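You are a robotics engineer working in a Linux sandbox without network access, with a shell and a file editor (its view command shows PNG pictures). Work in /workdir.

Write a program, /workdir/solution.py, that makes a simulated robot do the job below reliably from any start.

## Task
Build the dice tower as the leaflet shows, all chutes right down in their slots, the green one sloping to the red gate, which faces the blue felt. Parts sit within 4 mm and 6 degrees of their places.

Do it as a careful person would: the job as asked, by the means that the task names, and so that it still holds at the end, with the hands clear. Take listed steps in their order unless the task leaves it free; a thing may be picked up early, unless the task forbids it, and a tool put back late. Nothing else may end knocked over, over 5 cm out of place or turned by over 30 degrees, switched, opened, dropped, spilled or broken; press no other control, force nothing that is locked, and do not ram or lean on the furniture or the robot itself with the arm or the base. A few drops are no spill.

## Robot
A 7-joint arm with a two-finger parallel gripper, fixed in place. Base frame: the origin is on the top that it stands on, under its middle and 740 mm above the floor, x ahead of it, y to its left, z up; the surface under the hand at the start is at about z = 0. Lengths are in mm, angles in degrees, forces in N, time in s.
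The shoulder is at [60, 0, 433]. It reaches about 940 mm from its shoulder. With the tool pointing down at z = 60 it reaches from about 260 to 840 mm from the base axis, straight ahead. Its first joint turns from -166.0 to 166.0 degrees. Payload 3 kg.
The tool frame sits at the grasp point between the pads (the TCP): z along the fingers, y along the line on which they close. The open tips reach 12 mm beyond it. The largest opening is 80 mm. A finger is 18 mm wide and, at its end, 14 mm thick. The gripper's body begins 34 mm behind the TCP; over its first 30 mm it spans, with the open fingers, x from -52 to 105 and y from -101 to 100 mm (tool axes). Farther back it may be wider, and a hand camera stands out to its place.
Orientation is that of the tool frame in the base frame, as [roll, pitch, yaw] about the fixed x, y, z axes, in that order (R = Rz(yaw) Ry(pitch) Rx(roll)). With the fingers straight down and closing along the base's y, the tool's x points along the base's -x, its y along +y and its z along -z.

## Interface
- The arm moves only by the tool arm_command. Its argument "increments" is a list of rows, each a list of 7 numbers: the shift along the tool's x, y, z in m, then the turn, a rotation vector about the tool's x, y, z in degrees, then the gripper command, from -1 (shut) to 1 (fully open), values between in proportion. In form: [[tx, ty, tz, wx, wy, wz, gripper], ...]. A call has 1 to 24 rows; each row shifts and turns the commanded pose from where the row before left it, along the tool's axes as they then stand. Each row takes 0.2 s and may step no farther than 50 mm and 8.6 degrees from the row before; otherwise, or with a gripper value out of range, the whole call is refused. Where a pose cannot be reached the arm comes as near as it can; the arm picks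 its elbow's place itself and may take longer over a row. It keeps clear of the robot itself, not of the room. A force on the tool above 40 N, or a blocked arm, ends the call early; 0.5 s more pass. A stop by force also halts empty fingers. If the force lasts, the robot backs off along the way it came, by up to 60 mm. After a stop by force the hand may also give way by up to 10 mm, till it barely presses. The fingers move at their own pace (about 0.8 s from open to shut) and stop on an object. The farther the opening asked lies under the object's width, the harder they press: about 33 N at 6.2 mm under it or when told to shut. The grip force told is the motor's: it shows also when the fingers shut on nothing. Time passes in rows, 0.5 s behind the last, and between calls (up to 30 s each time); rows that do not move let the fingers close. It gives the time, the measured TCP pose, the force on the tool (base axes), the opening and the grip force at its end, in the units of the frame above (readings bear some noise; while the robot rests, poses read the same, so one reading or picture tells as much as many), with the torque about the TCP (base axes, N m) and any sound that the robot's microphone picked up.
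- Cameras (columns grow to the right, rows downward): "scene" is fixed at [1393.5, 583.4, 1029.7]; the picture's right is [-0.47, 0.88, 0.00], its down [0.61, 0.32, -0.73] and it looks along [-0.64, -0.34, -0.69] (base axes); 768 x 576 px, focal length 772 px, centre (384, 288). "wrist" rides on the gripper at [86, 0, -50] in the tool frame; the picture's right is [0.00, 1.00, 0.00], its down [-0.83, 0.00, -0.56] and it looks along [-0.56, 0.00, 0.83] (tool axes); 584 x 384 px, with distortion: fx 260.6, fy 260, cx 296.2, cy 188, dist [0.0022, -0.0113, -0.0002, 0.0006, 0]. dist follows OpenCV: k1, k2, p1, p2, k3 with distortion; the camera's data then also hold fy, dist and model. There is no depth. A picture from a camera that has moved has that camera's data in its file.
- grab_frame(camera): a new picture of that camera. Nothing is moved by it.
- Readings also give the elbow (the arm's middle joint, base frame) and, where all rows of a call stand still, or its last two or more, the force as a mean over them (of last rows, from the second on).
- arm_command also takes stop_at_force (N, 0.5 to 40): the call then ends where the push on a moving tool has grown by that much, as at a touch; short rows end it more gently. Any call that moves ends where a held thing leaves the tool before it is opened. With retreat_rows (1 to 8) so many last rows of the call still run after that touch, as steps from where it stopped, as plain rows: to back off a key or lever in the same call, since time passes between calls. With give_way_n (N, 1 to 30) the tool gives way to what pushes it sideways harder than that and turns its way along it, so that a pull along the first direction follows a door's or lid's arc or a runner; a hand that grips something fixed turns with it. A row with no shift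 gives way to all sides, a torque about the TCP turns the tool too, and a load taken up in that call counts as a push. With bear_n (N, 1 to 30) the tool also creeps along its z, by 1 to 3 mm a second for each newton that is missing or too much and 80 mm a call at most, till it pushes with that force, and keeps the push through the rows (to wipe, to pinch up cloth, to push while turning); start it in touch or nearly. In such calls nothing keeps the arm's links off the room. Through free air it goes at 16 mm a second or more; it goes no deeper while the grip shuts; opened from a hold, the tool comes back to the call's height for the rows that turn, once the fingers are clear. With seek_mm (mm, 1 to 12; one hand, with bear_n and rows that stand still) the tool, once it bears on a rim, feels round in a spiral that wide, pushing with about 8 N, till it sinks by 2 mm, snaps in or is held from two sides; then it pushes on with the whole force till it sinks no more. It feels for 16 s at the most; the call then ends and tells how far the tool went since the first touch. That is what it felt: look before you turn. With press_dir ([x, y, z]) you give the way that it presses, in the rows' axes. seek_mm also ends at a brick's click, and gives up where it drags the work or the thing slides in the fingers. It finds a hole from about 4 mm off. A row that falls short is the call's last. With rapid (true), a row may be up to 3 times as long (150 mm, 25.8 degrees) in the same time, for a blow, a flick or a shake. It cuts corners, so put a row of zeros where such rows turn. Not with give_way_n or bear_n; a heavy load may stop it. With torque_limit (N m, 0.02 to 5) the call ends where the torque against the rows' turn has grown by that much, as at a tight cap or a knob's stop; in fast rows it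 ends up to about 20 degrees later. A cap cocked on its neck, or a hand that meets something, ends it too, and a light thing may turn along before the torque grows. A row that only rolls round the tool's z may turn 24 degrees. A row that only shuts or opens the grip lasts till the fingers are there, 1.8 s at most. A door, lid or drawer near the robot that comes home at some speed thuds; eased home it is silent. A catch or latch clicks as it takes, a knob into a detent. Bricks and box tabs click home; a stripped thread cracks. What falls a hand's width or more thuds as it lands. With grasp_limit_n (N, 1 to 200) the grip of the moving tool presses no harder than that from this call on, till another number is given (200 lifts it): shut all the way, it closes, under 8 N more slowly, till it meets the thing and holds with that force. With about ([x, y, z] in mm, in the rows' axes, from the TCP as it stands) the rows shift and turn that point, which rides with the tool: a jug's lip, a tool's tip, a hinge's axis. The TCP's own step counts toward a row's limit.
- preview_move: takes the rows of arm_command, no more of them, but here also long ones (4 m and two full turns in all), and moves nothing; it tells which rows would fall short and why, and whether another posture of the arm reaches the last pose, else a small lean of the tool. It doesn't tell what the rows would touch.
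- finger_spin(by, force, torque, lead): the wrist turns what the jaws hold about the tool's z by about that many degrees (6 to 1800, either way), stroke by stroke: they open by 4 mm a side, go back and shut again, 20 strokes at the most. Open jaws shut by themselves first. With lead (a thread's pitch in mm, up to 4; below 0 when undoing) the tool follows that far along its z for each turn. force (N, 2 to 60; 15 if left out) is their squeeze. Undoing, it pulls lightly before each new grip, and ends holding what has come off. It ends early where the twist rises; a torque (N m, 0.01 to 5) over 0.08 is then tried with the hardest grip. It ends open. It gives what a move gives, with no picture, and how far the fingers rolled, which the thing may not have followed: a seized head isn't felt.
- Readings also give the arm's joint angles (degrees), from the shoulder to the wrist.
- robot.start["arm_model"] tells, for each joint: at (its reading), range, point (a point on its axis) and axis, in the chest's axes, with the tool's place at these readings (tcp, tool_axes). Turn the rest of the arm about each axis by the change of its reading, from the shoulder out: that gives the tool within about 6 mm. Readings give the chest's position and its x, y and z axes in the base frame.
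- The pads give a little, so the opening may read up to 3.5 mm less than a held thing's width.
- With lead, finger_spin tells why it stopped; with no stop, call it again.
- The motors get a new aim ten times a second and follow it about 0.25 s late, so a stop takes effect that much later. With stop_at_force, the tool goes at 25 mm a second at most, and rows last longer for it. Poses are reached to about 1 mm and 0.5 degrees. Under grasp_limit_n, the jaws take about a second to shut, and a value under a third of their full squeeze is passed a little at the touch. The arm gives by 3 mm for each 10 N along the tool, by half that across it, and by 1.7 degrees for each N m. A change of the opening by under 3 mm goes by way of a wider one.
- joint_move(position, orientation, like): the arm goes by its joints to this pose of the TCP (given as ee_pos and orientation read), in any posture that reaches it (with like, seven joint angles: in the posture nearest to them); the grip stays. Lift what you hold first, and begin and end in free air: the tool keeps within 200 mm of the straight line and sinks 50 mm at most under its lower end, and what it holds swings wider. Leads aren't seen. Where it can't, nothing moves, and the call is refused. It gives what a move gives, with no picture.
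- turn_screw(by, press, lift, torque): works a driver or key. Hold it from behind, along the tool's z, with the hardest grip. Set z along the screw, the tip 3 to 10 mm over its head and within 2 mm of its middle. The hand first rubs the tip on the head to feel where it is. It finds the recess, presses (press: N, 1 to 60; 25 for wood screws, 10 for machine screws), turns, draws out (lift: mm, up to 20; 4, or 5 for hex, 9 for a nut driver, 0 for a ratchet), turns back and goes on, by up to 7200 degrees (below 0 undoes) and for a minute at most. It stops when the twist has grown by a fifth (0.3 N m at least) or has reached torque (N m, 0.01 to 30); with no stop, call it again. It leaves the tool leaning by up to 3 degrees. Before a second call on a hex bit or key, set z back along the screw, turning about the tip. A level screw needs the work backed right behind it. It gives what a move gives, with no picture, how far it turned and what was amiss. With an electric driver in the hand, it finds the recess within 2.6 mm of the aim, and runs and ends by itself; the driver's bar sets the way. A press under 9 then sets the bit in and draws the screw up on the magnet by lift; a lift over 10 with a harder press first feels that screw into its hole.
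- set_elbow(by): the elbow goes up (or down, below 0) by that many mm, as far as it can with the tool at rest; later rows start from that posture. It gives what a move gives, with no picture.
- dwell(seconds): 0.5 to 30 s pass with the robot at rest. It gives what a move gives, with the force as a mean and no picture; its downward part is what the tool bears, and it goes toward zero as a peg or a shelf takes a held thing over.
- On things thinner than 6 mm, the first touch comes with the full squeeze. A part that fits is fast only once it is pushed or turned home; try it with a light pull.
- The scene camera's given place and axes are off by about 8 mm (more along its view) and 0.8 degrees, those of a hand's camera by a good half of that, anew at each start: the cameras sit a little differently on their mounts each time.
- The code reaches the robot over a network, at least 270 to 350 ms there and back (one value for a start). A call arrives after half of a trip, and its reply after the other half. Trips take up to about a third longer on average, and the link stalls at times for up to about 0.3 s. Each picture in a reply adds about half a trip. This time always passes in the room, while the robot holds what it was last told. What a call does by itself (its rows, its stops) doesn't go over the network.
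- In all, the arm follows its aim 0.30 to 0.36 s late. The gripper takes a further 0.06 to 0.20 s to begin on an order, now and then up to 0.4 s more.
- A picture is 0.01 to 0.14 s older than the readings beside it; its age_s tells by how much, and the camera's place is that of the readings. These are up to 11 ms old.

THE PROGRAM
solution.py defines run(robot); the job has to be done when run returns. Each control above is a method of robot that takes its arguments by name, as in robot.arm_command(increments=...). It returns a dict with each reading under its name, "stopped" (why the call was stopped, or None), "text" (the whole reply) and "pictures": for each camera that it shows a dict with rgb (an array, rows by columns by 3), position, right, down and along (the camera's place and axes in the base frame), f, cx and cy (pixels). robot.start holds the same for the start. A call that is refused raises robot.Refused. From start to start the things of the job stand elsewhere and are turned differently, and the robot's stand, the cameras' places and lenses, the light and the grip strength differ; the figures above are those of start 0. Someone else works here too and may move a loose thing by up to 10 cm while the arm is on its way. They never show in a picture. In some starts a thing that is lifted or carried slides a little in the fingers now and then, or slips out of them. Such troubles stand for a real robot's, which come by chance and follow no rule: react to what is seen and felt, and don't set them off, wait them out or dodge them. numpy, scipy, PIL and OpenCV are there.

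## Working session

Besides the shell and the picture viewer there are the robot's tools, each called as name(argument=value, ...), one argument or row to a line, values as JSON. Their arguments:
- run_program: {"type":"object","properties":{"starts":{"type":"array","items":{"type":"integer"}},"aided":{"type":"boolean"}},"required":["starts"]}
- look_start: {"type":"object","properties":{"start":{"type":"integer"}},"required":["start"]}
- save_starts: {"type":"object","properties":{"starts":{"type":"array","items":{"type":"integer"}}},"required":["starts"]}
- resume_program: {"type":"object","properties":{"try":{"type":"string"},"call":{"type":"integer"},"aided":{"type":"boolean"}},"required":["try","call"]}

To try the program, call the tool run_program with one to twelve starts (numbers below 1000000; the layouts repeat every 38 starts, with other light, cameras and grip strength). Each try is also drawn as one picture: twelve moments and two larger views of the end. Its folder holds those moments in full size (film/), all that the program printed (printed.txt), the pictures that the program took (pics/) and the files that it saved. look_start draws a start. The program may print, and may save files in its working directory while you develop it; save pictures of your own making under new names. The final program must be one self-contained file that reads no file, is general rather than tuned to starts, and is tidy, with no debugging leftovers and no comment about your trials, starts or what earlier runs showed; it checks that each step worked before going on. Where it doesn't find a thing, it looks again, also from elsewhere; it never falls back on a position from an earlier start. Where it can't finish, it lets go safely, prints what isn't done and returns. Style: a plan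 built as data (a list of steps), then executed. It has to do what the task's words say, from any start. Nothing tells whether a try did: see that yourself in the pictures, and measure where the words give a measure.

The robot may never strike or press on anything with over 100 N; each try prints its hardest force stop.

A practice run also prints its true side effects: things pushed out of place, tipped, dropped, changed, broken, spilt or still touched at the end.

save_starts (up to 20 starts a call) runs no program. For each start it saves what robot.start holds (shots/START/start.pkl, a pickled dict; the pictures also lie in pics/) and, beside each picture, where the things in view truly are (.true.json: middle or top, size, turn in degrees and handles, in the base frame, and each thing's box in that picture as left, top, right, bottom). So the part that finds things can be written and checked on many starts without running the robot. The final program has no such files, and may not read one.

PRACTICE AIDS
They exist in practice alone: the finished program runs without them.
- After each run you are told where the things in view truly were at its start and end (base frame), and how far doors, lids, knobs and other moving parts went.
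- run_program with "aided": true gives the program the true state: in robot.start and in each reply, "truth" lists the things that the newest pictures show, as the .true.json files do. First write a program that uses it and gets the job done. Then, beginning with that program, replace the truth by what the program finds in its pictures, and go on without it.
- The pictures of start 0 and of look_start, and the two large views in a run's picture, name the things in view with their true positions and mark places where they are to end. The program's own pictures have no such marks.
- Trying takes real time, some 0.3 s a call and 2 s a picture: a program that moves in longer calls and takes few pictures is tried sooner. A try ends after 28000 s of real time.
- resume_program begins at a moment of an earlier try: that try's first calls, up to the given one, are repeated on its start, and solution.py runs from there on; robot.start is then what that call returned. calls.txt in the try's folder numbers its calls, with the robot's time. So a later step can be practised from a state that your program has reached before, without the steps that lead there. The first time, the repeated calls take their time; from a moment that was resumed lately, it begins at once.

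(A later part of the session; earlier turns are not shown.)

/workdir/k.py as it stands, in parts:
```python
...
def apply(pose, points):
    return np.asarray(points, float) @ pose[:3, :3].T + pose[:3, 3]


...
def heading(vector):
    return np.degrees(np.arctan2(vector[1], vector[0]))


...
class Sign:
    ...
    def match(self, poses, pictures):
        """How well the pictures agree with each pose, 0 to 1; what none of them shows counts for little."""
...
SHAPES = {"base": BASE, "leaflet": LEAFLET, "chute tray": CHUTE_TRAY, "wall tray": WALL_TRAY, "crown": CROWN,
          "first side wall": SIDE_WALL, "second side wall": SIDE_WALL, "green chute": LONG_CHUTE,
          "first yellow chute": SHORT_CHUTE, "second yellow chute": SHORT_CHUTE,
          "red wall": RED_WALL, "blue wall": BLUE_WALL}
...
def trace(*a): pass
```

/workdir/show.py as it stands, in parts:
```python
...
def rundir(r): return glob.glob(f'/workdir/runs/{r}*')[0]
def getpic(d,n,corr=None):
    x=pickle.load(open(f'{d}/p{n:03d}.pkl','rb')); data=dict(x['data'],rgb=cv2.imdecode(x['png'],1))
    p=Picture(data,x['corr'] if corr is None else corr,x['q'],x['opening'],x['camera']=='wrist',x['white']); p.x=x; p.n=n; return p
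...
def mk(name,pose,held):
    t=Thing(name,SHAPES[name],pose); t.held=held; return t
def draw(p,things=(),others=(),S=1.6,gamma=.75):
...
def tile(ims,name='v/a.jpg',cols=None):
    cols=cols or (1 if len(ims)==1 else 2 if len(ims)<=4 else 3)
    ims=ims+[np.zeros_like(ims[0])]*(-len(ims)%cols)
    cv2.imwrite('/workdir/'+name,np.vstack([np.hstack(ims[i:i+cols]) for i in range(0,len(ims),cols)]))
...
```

```bash
cd /workdir && cat src/b_kin.py src/c_plan.py
```

```text
# ---------------------------------------------------------------------------------- the arm

SHOULDER = np.array([60.0, 0.0, 433.0])
UPPER_ARM = np.array([82.5, 0.0, 316.0])
FOREARM = np.array([-82.5, 0.0, 384.0])
WRIST_TO_TCP = np.array([-88.0, 0.0, 207.0])
JOINT_AXES = (2, 1, 2, 1, 2, 1, 2)
LOW = np.array([-164.0, -99, -164, 27, -164, -33, -209])
HIGH = np.array([164.0, 99, 164, 174, 164, 179, 119])

Links = namedtuple("Links", "shoulder upper elbow fore wrist tool")

# Balls (x, y, z, radius) that cover the links, each in the frame of its link.
BALLS = Links(*(np.array(balls, float) for balls in (
    [[0, 70, 0, 65], [0, -70, 0, 65]],
    [[0, 0, 130, 66], [10, 0, 210, 66], [82, 55, 316, 62], [82, -55, 316, 62]],
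    [[-60, 0, 70, 64], [-82, 0, 140, 60]],
    [[0, 40, -170, 50], [0, 78, -90, 42], [0, 75, 0, 54], [0, 0, 0, 56]],
    [[-88, 0, 35, 48], [-88, 0, -5, 50], [-88, 0, -45, 48], [-44, 0, 0, 50]],
    [[0, y, z, r] for y in range(-84, 85, 21) for z, r in ((-53, 19), (-75, 22), (-98, 24))]
    + [[-41, y, z, 13] for y in (-7, 7) for z in (-57, -77)]
    + [[92, 0, -66, 20], [65, 0, -85, 10], [42, 0, -93, 10], [0, 0, -137, 47],
       [-18, -68, -137, 26], [18, -68, -137, 26], [0, 75, -127, 14]])))


def chain(q):
    """Rotation and origin of each link for joint angles (n, 7)."""
    turns = [spin(axis, q[:, i]) for i, axis in enumerate(JOINT_AXES)]
    upper = turns[0] @ turns[1] @ turns[2]
    fore = upper @ turns[3]
    wrist = fore @ turns[4] @ turns[5]
    shoulder_at = np.tile(SHOULDER, (len(q), 1))
    elbow_at = shoulder_at + upper @ UPPER_ARM
    wrist_at = elbow_at + fore @ FOREARM
    return Links((turns[0], shoulder_at), (upper, shoulder_at), (fore, elbow_at), (fore @ turns[4], wrist_at),
                 (wrist, wrist_at), (wrist @ turns[6], wrist_at + wrist @ WRIST_TO_TCP))


def tool_pose(q):
    rotation, position = chain(np.array([q], float)).tool
    return frame(rotation[0], position[0])


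def postures(pose, step=4.0):
    """Joint angles (n, 7) that reach a tool pose, sampled along the last joint."""
    q7 = np.arange(LOW[6], HIGH[6], step)
    wrist = pose[:3, :3] @ spin(2, -q7)
    back = np.einsum("nji,nj->ni", wrist, SHOULDER - pose[:3, 3] + wrist @ WRIST_TO_TCP)
    a, b = np.linalg.norm(UPPER_ARM), np.linalg.norm(FOREARM)
    cosine = ((back ** 2).sum(1) - a * a - b * b) / (2 * a * b)
    bend = np.degrees(np.arctan2(UPPER_ARM[0], UPPER_ARM[2]) - np.arctan2(FOREARM[0], FOREARM[2]))
    q4 = bend + np.degrees(np.arccos(np.clip(cosine, -1, 1)))
    u = -FOREARM - spin(1, -q4) @ UPPER_ARM
    sine = -back[:, 1] / u[:, 0]
    keep = (np.abs(cosine) < 1) & (np.abs(sine) < 1)
    q7, q4, wrist, back, u, sine = (v[keep] for v in (q7, q4, wrist, back, u, sine))
    found = []
    for q5 in (np.degrees(np.arcsin(sine)), wrap(180 - np.degrees(np.arcsin(sine)))):
        q6 = np.degrees(np.arctan2(u[:, 0] * np.cos(np.radians(q5)), u[:, 2]) - np.arctan2(back[:, 0], back[:, 2]))
        q6 = wrap(q6 - 73) + 73
        upper = wrist @ spin(1, -q6) @ spin(2, -q5) @ spin(1, -q4)
        q1 = np.degrees(np.arctan2(upper[:, 1, 2], upper[:, 0, 2]))
        q2 = np.degrees(np.arccos(np.clip(upper[:, 2, 2], -1, 1)))
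        q3 = np.degrees(np.arctan2(upper[:, 2, 1], -upper[:, 2, 0]))
        found.append(np.stack([q1, q2, q3, q4, q5, q6, q7], 1))
        found.append(np.stack([wrap(q1 + 180), -q2, wrap(q3 + 180), q4, q5, q6, q7], 1))
    found = np.concatenate(found)
    return found[joint_room(found) > 0]


def joint_room(q):
    return np.minimum(q - LOW, HIGH - q).min(-1)


def track(q, pose, rounds=6):
    """Moves postures (n, 7) to a nearby tool pose, or one each, by the least joint motion; also tells which arrive."""
    q = np.array(q, float)
    for _ in range(rounds):
        rotation, at = np.broadcast_to(np.eye(3), (len(q), 3, 3)), np.broadcast_to(SHOULDER, (len(q), 3))
        axes, points = [], []
        for i, axis in enumerate(JOINT_AXES):
            axes.append(rotation[:, :, axis])
            points.append(at)
            rotation = rotation @ spin(axis, q[:, i])
            at = at + rotation @ {2: UPPER_ARM, 3: FOREARM, 5: WRIST_TO_TCP}.get(i, np.zeros(3))
        axes, points = np.stack(axes, 2), np.stack(points, 2)
        jacobian = np.concatenate([np.cross(axes, at[:, :, None] - points, axis=1) / 300, axes], 1)
        miss = np.concatenate([(pose[..., :3, 3] - at) / 300,
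                               Rotation.from_matrix(pose[..., :3, :3] @ rotation.transpose(0, 2, 1)).as_rotvec()], 1)
        if np.abs(miss).max() < 1e-3:
            break
        gain = np.linalg.solve(jacobian @ jacobian.transpose(0, 2, 1) + 1e-4 * np.eye(6), miss[..., None])
        q += np.clip(np.degrees((jacobian.transpose(0, 2, 1) @ gain)[..., 0]), -20, 20)
    return q, np.abs(miss).max(1) < 4e-3


def place_balls(link, balls):
    """Balls (k, 4) of a link at each of its places: (n, k, 4)."""
    rotation, at = link
    centres = np.einsum("nij,kj->nki", rotation, balls[:, :3]) + at[:, None]
    return np.dstack([centres, np.broadcast_to(balls[:, 3], centres.shape[:2])])


def ball_clearance(first, second):
    """Least distance between two sets of balls (n, k, 4)."""
    apart = np.linalg.norm(first[:, :, None, :3] - second[:, None, :, :3], axis=3)
    return (apart - first[:, :, None, 3] - second[:, None, :, 3]).min((1, 2))


def box_clearance(balls, boxes):
    """Least distance of balls (n, k, 4) from boxes, each a pose and half sizes."""
    least = np.full(len(balls), 500.0)
    for pose, half in boxes:
        beyond = np.abs((balls[..., :3] - pose[:3, 3]) @ pose[:3, :3]) - half
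        distance = np.linalg.norm(np.maximum(beyond, 0), axis=2) + np.minimum(beyond.max(2), 0)
        least = np.minimum(least, (distance - balls[..., 3]).min(1))
    return least


# ------------------------------------------------------------------------- motion planning

TABLE = (shift(0, 0, -500), np.array([3000.0, 3000, 500]))
STAND = [(shift(-30, 50, 50), np.array([175.0, 175, 50])), (shift(-160, 175, 800), np.array([45.0, 45, 800]))]
COLUMN = (shift(45, 0, 250), np.array([85.0, 75, 250]))
NO_LOAD = np.zeros((0, 4))


def finger_balls(opening):
    """Balls that cover the fingers; the first two are their tips."""
    return np.array([[0, side * (opening / 2 + out), z, radius]
                     for out, z, radius in ((7, 2, 10), (14, -14, 11), (18, -28, 11)) for side in (-1, 1)], float)


def hand_clearance(tool, boxes, load):
    """Least room between the surroundings and the hand with its load, for tool rotations and positions."""
    return box_clearance(place_balls(tool, np.r_[BALLS.tool, load]), boxes + [TABLE, COLUMN] + STAND)


def arm_clearance(links, boxes, load):
    """Least room between the arm's links and the surroundings, each other, the hand and its load."""
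    shoulder, upper, elbow, fore, wrist = map(place_balls, links[:-1], BALLS)
    arm = np.hstack([upper, elbow, fore])
    return np.min([box_clearance(arm, boxes + [TABLE] + STAND), box_clearance(wrist, boxes + [TABLE, COLUMN] + STAND),
                   ball_clearance(place_balls(links.tool, np.r_[BALLS.tool, load]), arm[:, :-2]) + 15,
                   ball_clearance(fore, shoulder), links.elbow[1][:, 2] - 330], 0)


def clearance(q, boxes, load):
    links = chain(q)
    return np.minimum(arm_clearance(links, boxes, load), hand_clearance(links.tool, boxes, load))


def room_at(poses, boxes, load):
    poses = np.array(poses)
    return hand_clearance((poses[:, :3, :3], poses[:, :3, 3]), boxes, load).min()


def subdivide(path, mm, degrees):
    """The poses along a path at steps no larger than those given, without the first."""
    out = []
    for a, b in zip(path, path[1:]):
        distance, angle = gap(a, b)
        count = max(1, int(np.ceil(max(distance / mm, angle / degrees))))
        out += [between(a, b, (i + 1) / count) for i in range(count)]
    return out


def rate(q, path, boxes, load):
    """How comfortably postures (n, 7) at a path's start get along it: 1 is easy, below 0 is not at all."""
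    poses = [path[0]] + subdivide(path, 35, 10)
    ease = np.full(len(q), min(1.0, room_at(poses, boxes, load) / 6))
    for pose in poses:
        live = ease > 0
        if not live.any():
            break
        q = q.copy()
        moved, arrived = track(q[live], pose)
        arrived &= np.abs(moved - q[live]).max(1) < 30
        q[live] = moved
        here = np.minimum((joint_room(moved) - 1) / 18, (arm_clearance(chain(moved), boxes, load) - 10) / 20)
        ease[live] = np.minimum(ease[live], np.where(arrived, here, -1))
    return ease


def worth(ease):
    """Ease counts for much where it is scarce, and for little where there is enough."""
    return np.minimum(ease, 0.5) + 0.15 * ease


def usable_postures(path, boxes, load, step=4.0):
    """The postures in which a path can be begun, with the ease of each and a cost for how twisted it is."""
    q = postures(path[0], step)
    q = q[np.abs(q[:, 4]) < 125]
    ease = rate(q, path, boxes, load)
    q, ease = q[ease > 0], ease[ease > 0]
    return q, ease, (q[:, 2] ** 2 + q[:, 4] ** 2) / 300 ** 2


def best_posture(paths, boxes, near, load, step=4.0):
    """Of some paths, the handiest one from a given posture: its worth, its index and the posture to begin it in."""
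    options = [(-np.inf, None, None)]
    for index, path in enumerate(paths):
        q, ease, strain = usable_postures(path, boxes, load, step)
        options += zip(worth(ease) - strain - np.linalg.norm(q - near, axis=1) / 900, itertools.repeat(index), q)
    return max(options, key=lambda option: option[0])


def stopovers(start, goal, count):
    """Postures that may serve on the way between two others: above either, and scattered in between."""
    rng = np.random.default_rng(count)
    ends = []
    for q in (start, goal):
        pose = tool_pose(q)
        inward = unit((SHOULDER - pose[:3, 3]) * [1, 1, 0]) * np.clip((np.hypot(*pose[:2, 3]) - 500) / 300, -0.5, 1)
        lifted = [q]
        for height in (40, 90, 150, 220):
            moved, arrived = track([lifted[-1]], shift(*height * (Z + inward)) @ pose)
            lifted.append(moved[0] if arrived[0] else lifted[-1])
        ends.append(np.array(lifted[1:]))
    a, b = (end[rng.integers(0, 4, count)] for end in ends)
    share = rng.uniform(0, 1, (count, 1))
    blend = a + (b - a) * share
    scattered = blend + rng.normal(0, 1, (count, 7)) * np.linspace(0, count / 4, count)[:, None]
    on_line = chain(a).tool[1] * (1 - share) + chain(b).tool[1] * share
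    near_line, _ = track(blend, frame(chain(blend).tool[0], on_line + rng.normal(0, (70, 70, 30), (count, 3))))
    return np.concatenate([*ends, scattered, near_line])


def route(start, goal, boxes, load, margin, risk=None):
    """Postures that lead from one posture to another by straight joint paths, or None.

    The tool's way is kept short; it counts for more where a function of its position gives a risk.
    """
    for count in (0, 60, 140)[bool(risk):]:
        nodes = stopovers(start, goal, count) if count else np.zeros((0, 7))
        nodes = np.r_[[start, goal], nodes[joint_room(nodes) > 3]]
        room = clearance(nodes, boxes, load)
        keep = (room > np.minimum(margin, room[:2].min() + 5)) | (np.arange(len(nodes)) < 2)
        nodes, allowed = nodes[keep], np.minimum(margin, room[keep] - 3)
        at = chain(nodes).tool[1]
        midway = chain(((nodes[:, None] + nodes) / 2).reshape(-1, 7)).tool[1].reshape(len(nodes), -1, 3)
        length = np.linalg.norm(midway - at, axis=2) * (1 + (risk(midway) + risk(at)) / 2 if risk else 1)
        cost = 0.5 + np.linalg.norm(nodes[:, None] - nodes, axis=2) / 150 + (length + length.T) / 200
        share, checked = np.linspace(0, 1, 40), set()
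        for _ in range(400):
            total, before = dijkstra(cost, indices=1, return_predecessors=True)
            if np.isinf(total[0]):
                break
            way = [0]
            while way[-1] != 1:
                way.append(before[way[-1]])
            for i, j in set(zip(way, way[1:])) - checked:
                need = np.minimum(margin, np.minimum(allowed[i] + 100 * share, allowed[j] + 100 * share[::-1]))
                if (clearance(nodes[i] + (nodes[j] - nodes[i]) * share[:, None], boxes, load) < need).any():
                    cost[i, j] = cost[j, i] = np.inf
                    break
                checked.add((i, j))
            else:
                return list(nodes[way[1:]])
    return None


def short_legs(start, goal):
    """Splits a straight joint path till the tool stays close to a straight line on each piece."""
    share = np.linspace(0, 1, 15)[:, None]
    at = chain(start + (goal - start) * share).tool[1]
    bow = np.linalg.norm(at - at[0] - (at[-1] - at[0]) * share, axis=1).max()
    if bow < 130 and at[:, 2].min() > min(at[0, 2], at[-1, 2]) - 25:
        return [goal]
    middle = (start + goal) / 2
    return short_legs(start, middle) + short_legs(middle, goal)
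```

```bash
cd /workdir && awk -F'[][]' '$2>=417 && $2<=480' runs/033_start123/trace.txt | cut -c1-200 | grep -v "  fit\|pic \|seek"; grep -B12 "stopped in" runs/033_start123/stops.txt | grep "ee_pos\|orient\|stopped\|ft_force\|torque" | tail -32 | cut -c1-120
```

```text
[419]   hop [ 43.9  21.2   1.6 119.2  -7.8  52.8  24.7] [447.5 374.2 232.9] 0.00 1007.40
[420]   hop [37.8 48.7  3.1 91.4 -2.4 69.3  1.7] [499.2 374.6 115.7] 0.00 1009.50
[423]   hop [ 34.   27.    7.7 125.6  -5.4  39.9 -23. ] [438.6 341.1 155.5] 0.00 1014.00
[424]   hop [ 31.   31.5   5.9 129.7  -8.   18.4 -47.1] [474.6 325.1 117.4] 0.00 1015.80
[427]   hop [ 40.4  14.    2.  138.7  -4.2  28.1 -20.1] [422.7 330.7 207.8] 0.00 1020.50
[428]   hop [ 54.2  32.   -9.5 129.3  13.5  19.3  43.1] [447.3 357.7 116.9] 0.00 1023.10
[430] inspect 0.86 [487.38 367.62   2.75] [-0. -1. -0.]
[430] grip blue wall None None -inf None
[430] grip blue wall None None -inf None
[430] grip blue wall [ -0.   -10.07  49.64  63.73 -63.73  72.67] 66.00 0.41 [ 43.15  42.11  -2.65 119.53   1.04  25.8  -13.  ]
[431]   hop [ 45.1   0.7  -2.  111.1  14.7  14.6 -21.8] [571.2 466.6 628.5] 0.00 1057.80
[432]   hop [ 44.3  42.1  -3.6 119.7   2.5  25.7 -13.8] [468.6 341.6  57.4] 0.00 1060.10
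[437] STOP arm_command stopped in row 12: the force on the tool changed by as much  [0.30 -0.30 0.20] [0.00 0.01 0.01]
[437] TROUBLE Trouble('the fingers met something at the blue wall')
[437] NOTE recover True
[439] ==== step 10 stand the blue wall t 1074.40 cpu 247.62
[440]   hop [ 39.3   9.8   4.   87.   13.2  48.7 -24.3] [568.7 504.4 649.3] 74.70 1080.50
[441]   hop [38.6 51.8  2.7 85.2 -2.1 72.4  1.2] [512.4 389.5 115.9] 74.70 1083.80
[444]   hop [ 36.2  28.7   5.9 122.1  -3.8  41.7 -24.7] [448.6 354.2 155.9] 74.70 1088.50
[445]   hop [ 31.2  33.4   6.2 125.7  -7.6  20.8 -47.2] [487.3 339.8 117.2] 74.70 1090.30
[448]   hop [ 39.6  16.1  -0.4 135.8  -1.8  28.  -15.2] [454.6 320.6 206.5] 74.70 1094.80
[449]   hop [ 53.3  33.6  -8.8 125.6  12.3  21.1  43.7] [460.  372.3 117.7] 74.70 1097.30
[451] inspect 0.86 [487.28 367.79   2.67] [0. 1. 0.]
[451] grip blue wall None None -inf None
[451] grip blue wall None None -inf None
[451] grip blue wall [  0.    10.07  49.64 -63.73 -63.73 -72.67] 66.00 0.40 [ 43.17  42.11  -2.65 119.56   1.02  25.73 -13.  ]
[452]   hop [ 43.8   1.   -0.6 110.8  15.8  14.5 -22.8] [572.  468.1 628.6] 74.70 1132.20
[453]   hop [ 43.9  42.1  -3.3 119.6   1.8  25.7 -13.5] [468.5 342.6  57.3] 74.70 1134.70
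[458] STOP arm_command stopped in row 14: the force on the tool changed by as much  [-0.40 -0.10 -0.30] [0.06 -0.01 0.03]
[458] TROUBLE Trouble('the fingers met something at the blue wall')
[458] NOTE recover False
[460] ==== step 10 stand the blue wall t 1148.30 cpu 297.86
[461]   hop [ 39.3   9.8   3.9  87.1  13.2  48.4 -24.3] [569.1 504.7 648.4] 74.70 1154.50
[462]   hop [38.6 51.7  2.5 85.3 -1.9 72.2  0.9] [512.8 389.8 115.9] 74.70 1157.70
[465]   hop [ 35.4  28.6   6.7 122.2  -4.4  41.7 -24. ] [448.2 354.1 156.5] 74.70 1162.30
[466]   hop [ 31.5  33.4   5.9 125.7  -7.8  20.8 -47. ] [487.9 340.3 117.5] 74.70 1164.00
[469]   hop [ 39.8  16.   -0.5 135.9  -1.9  27.9 -15.2] [454.  321.  206.9] 74.70 1168.60
[470]   hop [ 53.5  33.6  -9.  125.8  12.3  20.7  44. ] [460.  372.2 117.6] 74.70 1171.10
[472] inspect 0.85 [487.68 368.22   2.42] [-0. -1. -0.]
[472] grip blue wall None None -inf None
[472] grip blue wall None None -inf None
[472] grip blue wall [ -0.   -10.07  49.65  63.73  63.73 -72.67] 66.00 0.35 [  39.39   42.19    0.59  119.24   -4.57   26.14 -189.  ]
[473]   hop [  39.9    1.1    3.   110.7   11.6   14.6 -163.2] [573.  467.7 629.4] 74.70 1209.20
[474]   hop [  40.    42.2    0.1  119.3   -3.7   26.1 -189.4] [468.4 343.6  57.4] 74.70 1211.50
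[479] STOP arm_command stopped in row 13: the force on the tool changed by as much  [-0.50 -0.30 -0.50] [0.01 -0.01 0.01]
[479] TROUBLE Trouble('the fingers met something at the blue wall')
[479] NOTE recover True
wrist_torque: [0.01, -0.01, 0.01]
stopped in row 13: the force on the tool changed by as much as was asked; the commanded pose now lies on the row's line,
ee_pos: [466.3, 339.2, 20.4]
orientation: [-179.1, 7.4, 53.4]
ft_force: [0.5, -0.5, 0.1]
wrist_torque: [0.04, 0.05, 0.03]
stopped in row 16: the force on the tool changed by as much as was asked; the commanded pose now lies on the row's line,
ee_pos: [466.3, 339.2, 20.4]
orientation: [-179.1, 7.4, 53.4]
ft_force: [0.5, -0.5, 0.1]
wrist_torque: [0.04, 0.05, 0.03]
stopped in row 16: the force on the tool changed by as much as was asked; the commanded pose now lies on the row's line,
ee_pos: [465.7, 338.2, 19.7]
orientation: [179.4, -7.5, -126.9]
ft_force: [0.6, 0.1, 0.6]
wrist_torque: [0.03, 0.02, 0.02]
stopped in row 16: the force on the tool changed by as much as was asked; the commanded pose now lies on the row's line,
ee_pos: [465.7, 338.2, 19.7]
orientation: [179.4, -7.5, -126.9]
ft_force: [0.6, 0.1, 0.6]
wrist_torque: [0.03, 0.02, 0.02]
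stopped in row 16: the force on the tool changed by as much as was asked; the commanded pose now lies on the row's line,
ee_pos: [470.1, 344.9, 18.5]
orientation: [179.6, 0.1, -126.6]
ft_force: [0.3, 0.0, 0.0]
wrist_torque: [0.04, 0.02, -0.03]
stopped in row 17: the force on the tool changed by as much as was asked; the commanded pose now lies on the row's line,
ee_pos: [470.1, 344.9, 18.5]
orientation: [179.6, 0.1, -126.6]
ft_force: [0.3, 0.0, 0.0]
wrist_torque: [0.04, 0.02, -0.03]
stopped in row 17: the force on the tool changed by as much as was asked; the commanded pose now lies on the row's line,
```

```bash
cd /workdir && cat src/d_kit.py; sed -n 1,200p t_st.py
```

```text
# ---------------------------------------------------------------------------------- the kit


def encloses(rings, points):
    """Which points (n, 2) lie within the first of some polygons and in none of the others."""
    a, b = np.concatenate(rings), np.concatenate([np.roll(ring, -1, 0) for ring in rings])
    u, v = points[:, :1], points[:, 1:]
    slope = (b[:, 0] - a[:, 0]) / np.where(a[:, 1] == b[:, 1], 1, b[:, 1] - a[:, 1])
    return (((a[:, 1] > v) != (b[:, 1] > v)) & (u < a[:, 0] + (v - a[:, 1]) * slope)).sum(1) % 2 == 1


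class Shape:
    """A solid made of prisms: its faces, which hide things, and points along its edges."""

    def __init__(self, *prisms, step=3.0):
        self.prisms, self.faces, self.depths, samples = prisms, [], [], []
        for rings, pose, low, high, drawn in prisms:
            rings = [np.array(ring, float) for ring in rings]
            axis = pose[:3, 2]

            def lift(ring, height):
                return apply(pose, np.c_[ring, np.full(len(ring), height)])

            self.faces += [([lift(r, low) for r in rings], -axis), ([lift(r, high) for r in rings], axis)]
            for index, ring in enumerate(rings):
                along = np.roll(ring, -1, 0) - ring
                area = (ring[:, 0] * along[:, 1] - ring[:, 1] * along[:, 0]).sum()
                sense = np.sign(area) * (1 if index == 0 else -1)
                out = unit(np.c_[along[:, 1], -along[:, 0], np.zeros(len(ring))]) @ pose[:3, :3].T * sense
                bottom, top = lift(ring, low), lift(ring, high)
                for i in range(len(ring)):
                    j = (i + 1) % len(ring)
                    self.faces.append(([np.array([bottom[i], bottom[j], top[j], top[i]])], out[i]))
                    convex = np.cross(out[i], out[j]) @ axis * sense * np.linalg.det(pose[:3, :3]) > 0.5
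                    for kind, a, b, other in (("low", bottom[i], bottom[j], -axis), ("high", top[i], top[j], axis),
                                              ("rib" if convex else "fold", bottom[j], top[j], out[j])):
                        length = np.linalg.norm(b - a)
                        if kind in drawn and length > 3:
                            count = max(2, round((length - 1.5) / step))
                            samples += [(a + unit(b - a) * (0.75 + (k + 0.5) * (length - 1.5) / count), unit(b - a),
                                         out[i], other) for k in range(count)]
            self.depths = np.r_[self.depths, np.full(len(samples) - len(self.depths), np.clip((high - low) * 0.65, 5, 17))]
        self.points, self.tangents, self.first_normal, self.second_normal = \
            np.array(samples, float).reshape(-1, 4, 3).transpose(1, 0, 2)
        corners = np.concatenate([rings[0] for rings, _ in self.faces])
        self.middle, self.half = (corners.max(0) + corners.min(0)) / 2, np.ptp(corners, axis=0) / 2

    def hides(self, eye, points):
        """Which points the solid hides from an eye, all in the solid's frame."""
        rays = points - eye
        reach = np.linalg.norm(rays, axis=1)
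        along = np.clip(((self.middle - eye) * rays).sum(1) / reach ** 2, 0, 1)
        near = np.flatnonzero(np.linalg.norm(eye + rays * along[:, None] - self.middle, axis=1)
                              < np.linalg.norm(self.half))
        hidden = np.zeros(len(points), bool)
        for rings, normal in self.faces if len(near) else ():
            height = (eye - rings[0][0]) @ normal
            if height <= 0:
                continue
            depth = (rings[0][0] - points[near]) @ normal
            behind = near[depth > 0.05]
            if not len(behind):
                continue
            hits = eye + rays[behind] * (height / (height + depth[depth > 0.05]))[:, None]
            plane = np.delete(np.arange(3), np.abs(normal).argmax())
            hidden[behind] |= encloses([ring[:, plane] for ring in rings], hits[:, plane])
        return hidden

    def contains(self, points):
        inside = np.zeros(len(points), bool)
        near = np.flatnonzero((np.abs(points - self.middle) <= self.half).all(1))
        for rings, pose, low, high, _ in self.prisms if len(near) else ():
            local = apply(inv(pose), points[near])
            inside[near] |= (local[:, 2] >= low) & (local[:, 2] <= high) & encloses(rings, local[:, :2])
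        return inside


def oblong(x0, x1, y0, y1):
    return [(x0, y0), (x1, y0), (x1, y1), (x0, y1)]


def slab(outline, low, high, *holes, drawn=("high",)):
    return [outline, *holes], np.eye(4), low, high, drawn


def inset(ring, depth):
    ring = np.array(ring, float)
    after = unit(np.roll(ring, -1, 0) - ring)
    before = np.roll(after, 1, 0)
    sense = np.sign((ring[:, 0] * np.roll(ring[:, 1], -1) - ring[:, 1] * np.roll(ring[:, 0], -1)).sum())
    return ring + depth * sense * (before + after)[:, ::-1] * [-1, 1] / (1 + (before * after).sum(1))[:, None]


def plate(outline, *holes):
    """An upright plate, x along its width and z up from its foot; rounded edges make it look a little smaller."""
    return [inset(outline, 0.45), *holes], rx(90), -2.35, 2.35, ("low", "high", "rib")


def tee(width, foot_width, foot, height):
    w, f = width / 2, foot_width / 2
    return [(-w, height), (-w, foot), (-f, foot), (-f, 0), (f, 0), (f, foot), (w, foot), (w, height)]


WALL_HEIGHT, TAB, SKIRT = 174.0, 20.0, 10.0
WALL_OFFSET = 30.8                         # from the tower's axis to the middle of each wall
TOWER = shift(-55, 0, 8)                   # foot of the tower in the base's frame; x points to the felt
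FELT = oblong(-10.2, 99.1, -44.1, 44.1)
TRAY_FLOOR = 8.4                           # height of the felt, in the base and in the trays
SLOT_WIDTH = 5.7
# The sloping slots of a side wall: x and z of the blind end, and the side that they open to.
SLOTS = {"low": (-0.6, 50.0, -1), "middle": (6.1, 101.9, 1), "top": (-6.1, 143.0, -1)}


def slot_frame(name):
    """The blind end of a slot in its wall's frame: z up the slot, x across the wall's thickness."""
    x, z, side = SLOTS[name]
    return shift(x, 0, z) @ ry(45 * side) @ rz(90)


def slot_outline(name):
    """Corners of a slot from its lower lip to the top of its lead-in."""
    x, z, side = SLOTS[name]
    half, run = SLOT_WIDTH / 2 * np.sqrt(0.5), 28 - side * x
    return [(28 * side, z + run - 2 * half), (x + side * half, z - half), (x - side * half, z + half),
            (22 * side, z + run - 6 + 2 * half), (28 * side, z + run + 2 * half + 2)]


def side_wall_outline():
    corners = tee(56, 40, TAB, WALL_HEIGHT)
    return (corners[:1] + slot_outline("top")[::-1] + slot_outline("low")[::-1] + corners[1:7]
            + slot_outline("middle") + corners[7:])


def base_shape():
    cx, w = TOWER[0, 3], 3.15
    slots = [oblong(cx - 20.5, cx + 20.5, s * WALL_OFFSET - w, s * WALL_OFFSET + w) for s in (-1, 1)]
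    slots += [oblong(cx + s * WALL_OFFSET - w, cx + s * WALL_OFFSET + w, -25.5, 25.5) for s in (-1, 1)]
    return Shape(slab(oblong(-104.7, 104.7, -49.7, 49.7), 0, 27.5, FELT, *slots), slab(FELT, 0, TRAY_FLOOR, drawn=()), step=4)


def crown_shape():
    spans = ((-38.7, -27.6), (-12.8, 12.8), (27.6, 38.7))
    outline = oblong(-38.7, 38.7, -38.7, 38.7)
    merlons = [slab(oblong(*sx, *sy), 20, 29.8, drawn=("high", "rib"))
               for sx, sy in itertools.product(spans, spans) if not sx == sy == spans[1]]
    return Shape(slab(outline, SKIRT, 19.8, oblong(-27.6, 27.6, -27.6, 27.6), drawn=("low", "rib")),
                 slab(outline, 0, SKIRT, oblong(-34, 34, -34, 34), drawn=("low", "rib")), *merlons, step=4)


GATE = [(-17, 20.5), (17, 20.5)] + [(17 * np.cos(a), 46 + 17 * np.sin(a)) for a in np.linspace(0, np.pi, 9)]
SIDE_WALL = Shape(plate(side_wall_outline()))
RED_WALL = Shape(plate(tee(66, 50, TAB, WALL_HEIGHT), GATE))
BLUE_WALL = Shape(plate(tee(66, 50, TAB, WALL_HEIGHT)))
LONG_CHUTE = Shape(plate(tee(74, 55, 34, 68)), step=2)
SHORT_CHUTE = Shape(plate(tee(74, 55, 14, 41)), step=2)
BASE = base_shape()
CROWN = crown_shape()
TRAY = (slab(oblong(-125, 125, -130, 130), 0, 12, oblong(-120, 120, -125, 125)),
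        slab(oblong(-120, 120, -125, 125), 0, TRAY_FLOOR, drawn=()))
CHUTE_TRAY = Shape(*TRAY, slab(oblong(19, 91, -78, 88), 8, 18), slab(oblong(-87, -23, -78, 18), 8, 26), step=8)
WALL_TRAY = Shape(*TRAY, slab(oblong(-92, -18, -78, 18), 8, 26), step=8)
BOARD = shift(0, -96, 0) @ rx(-27)          # the leaflet's sheet in the leaflet's frame
LEAFLET = Shape(([oblong(-210, 210, 0, 297)], BOARD @ rx(90), -3, 0, ("high",)), step=12)


"""offline rescue from a recorded state: run:step:pic"""
from rsim import *
import glob
def load(spec):
    run,step,pic=spec.split(':'); d=glob.glob(f'/workdir/runs/{run}*')[0]; n=int(re.findall(r'start(\d+)',d)[0])%38
    ck=pickle.load(open(f'{d}/ck{step}.pkl','rb')); x=pickle.load(open(f'{d}/p{int(pic)+1:03d}.pkl','rb'))
    R_=Fake2(n); R_.q=x['q']; R_.start=dict(R_.start); R_.thick=5; R_.infeel=False; R_.walls=[]
    B=Sim2(R_); R_.B=B; B.hand.note(R_.reply()); B.hand.aim=B.hand.pose
    B.__dict__.update(ck['d']); name=PLAN[int(step)].arguments[0]
    if name in B.racked: B.slots[name]=ck['things'][name]['pose']; B.racked.discard(name)
    for m,(pose,held) in x['things'].items(): B.things[m].pose=pose
    return B,name,B.things[name].pose
if __name__=='__main__':
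  for spec in sys.argv[1:]:
    B,name,pose=load(spec); attempt(spec,B,name,pose)
```

```bash
cd /workdir && grep "pic " runs/033_start123/trace.txt | grep -v fit | awk -F'[][]' '$2>=420 && $2<=440'; python3 - <<'E'
from show import *
d=rundir('033_start123')
import re
for l in open(d+'/trace.txt'):
    m=re.match(r'\[(\d+)\] pic (\d+)',l)
    if m and 434<=int(m[1])<=437: n=int(m[2])
p=getpic(d,n); x=p.x
for k,(pose,h) in x['things'].items():
    if pose is not None: print(k,apply(pose,SHAPES[k].middle).round(1),round(heading(pose[:3,0]),1), pose[:3,3].round(1))
T=x['truth']; T=T['things'] if isinstance(T,dict) else T
for t in T: print(t['name'],t['centre'],t['yaw'],t.get('size'))
print(x['pose'].round(2))
ims=[draw(getpic(d,m),[mk(k,pose,h) for k,(pose,h) in getpic(d,n).x['things'].items() if k in('blue wall','leaflet','base')],S=1.3) for m in (n-3,n-2,n-1,n)]
tile(ims)
E
```

```text
[422] pic 96 wrist
[426] pic 97 wrist
[430] pic 98 wrist
[435] pic 99 wrist
base [588.6 192.8  13.7] -76.3 [588.6 192.8  -0. ]
leaflet [334.3 426.7 131.6] 37.5 [317.8 448.3   0. ]
chute tray [337.7  -9.   13. ] 40.4 [337.7  -9.   -0. ]
wall tray [739.  424.2  13. ] 47.3 [739.  424.2   0. ]
crown [669.3 459.7  23.3] 61.2 [669.3 459.7   8.4]
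first side wall [606.  253.3  95. ] -76.2 [605.3 253.7   8. ]
second side wall [546.1 238.9  95.2] -76.5 [545.6 239.1   8.2]
green chute [575.5 247.5  59.2] 13.3 [581.1 224.   35.2]
first yellow chute [577.8 235.  115.2] 13.9 [574.3 249.2 100.9]
second yellow chute [573.7 256.7 156.3] 13.8 [577.1 242.8 141.6]
red wall [582.8 216.2  94.9] 13.6 [582.8 216.3   7.9]
blue wall [487.4 367.6   2.7] -36.9 [435.1 298.1   2.8]
tower base [588.0, 192.0, 14.0] -77.0 [210.0, 100.0, 28.0]
long chute [576.0, 247.0, 58.0] 13.0 [74.0, 5.0, 68.0]
short chute [578.0, 235.0, 114.0] 13.0 [74.0, 5.0, 41.0]
short chute [573.0, 256.0, 155.0] 13.0 [74.0, 5.0, 41.0]
slotted side wall [606.0, 253.0, 96.0] -77.0 [56.0, 5.0, 174.0]
slotted side wall [546.0, 239.0, 96.0] -77.0 [56.0, 5.0, 174.0]
blue end wall [488.0, 368.0, 3.0] -37.0 [66.0, 5.0, 174.0]
red gate wall [583.0, 216.0, 96.0] 13.0 [66.0, 5.0, 174.0]
tower crown [670.0, 459.0, 23.0] 151.0 [78.0, 78.0, 30.0]
dice tower leaflet [322.0, 432.0, 133.0] 38.0 [420.0, 193.0, 265.0]
tower wall tray [742.0, 426.0, 13.0] 47.0 [250.0, 260.0, 26.0]
tower chute tray [335.0, -9.0, 13.0] 41.0 [250.0, 260.0, 26.0]
[[-6.000e-01 -8.000e-01 -8.000e-02  4.690e+02]
 [-7.900e-01  6.000e-01 -1.000e-01  3.419e+02]
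 [ 1.300e-01  0.000e+00 -9.900e-01  5.780e+01]
 [ 0.000e+00  0.000e+00  0.000e+00  1.000e+00]]
```

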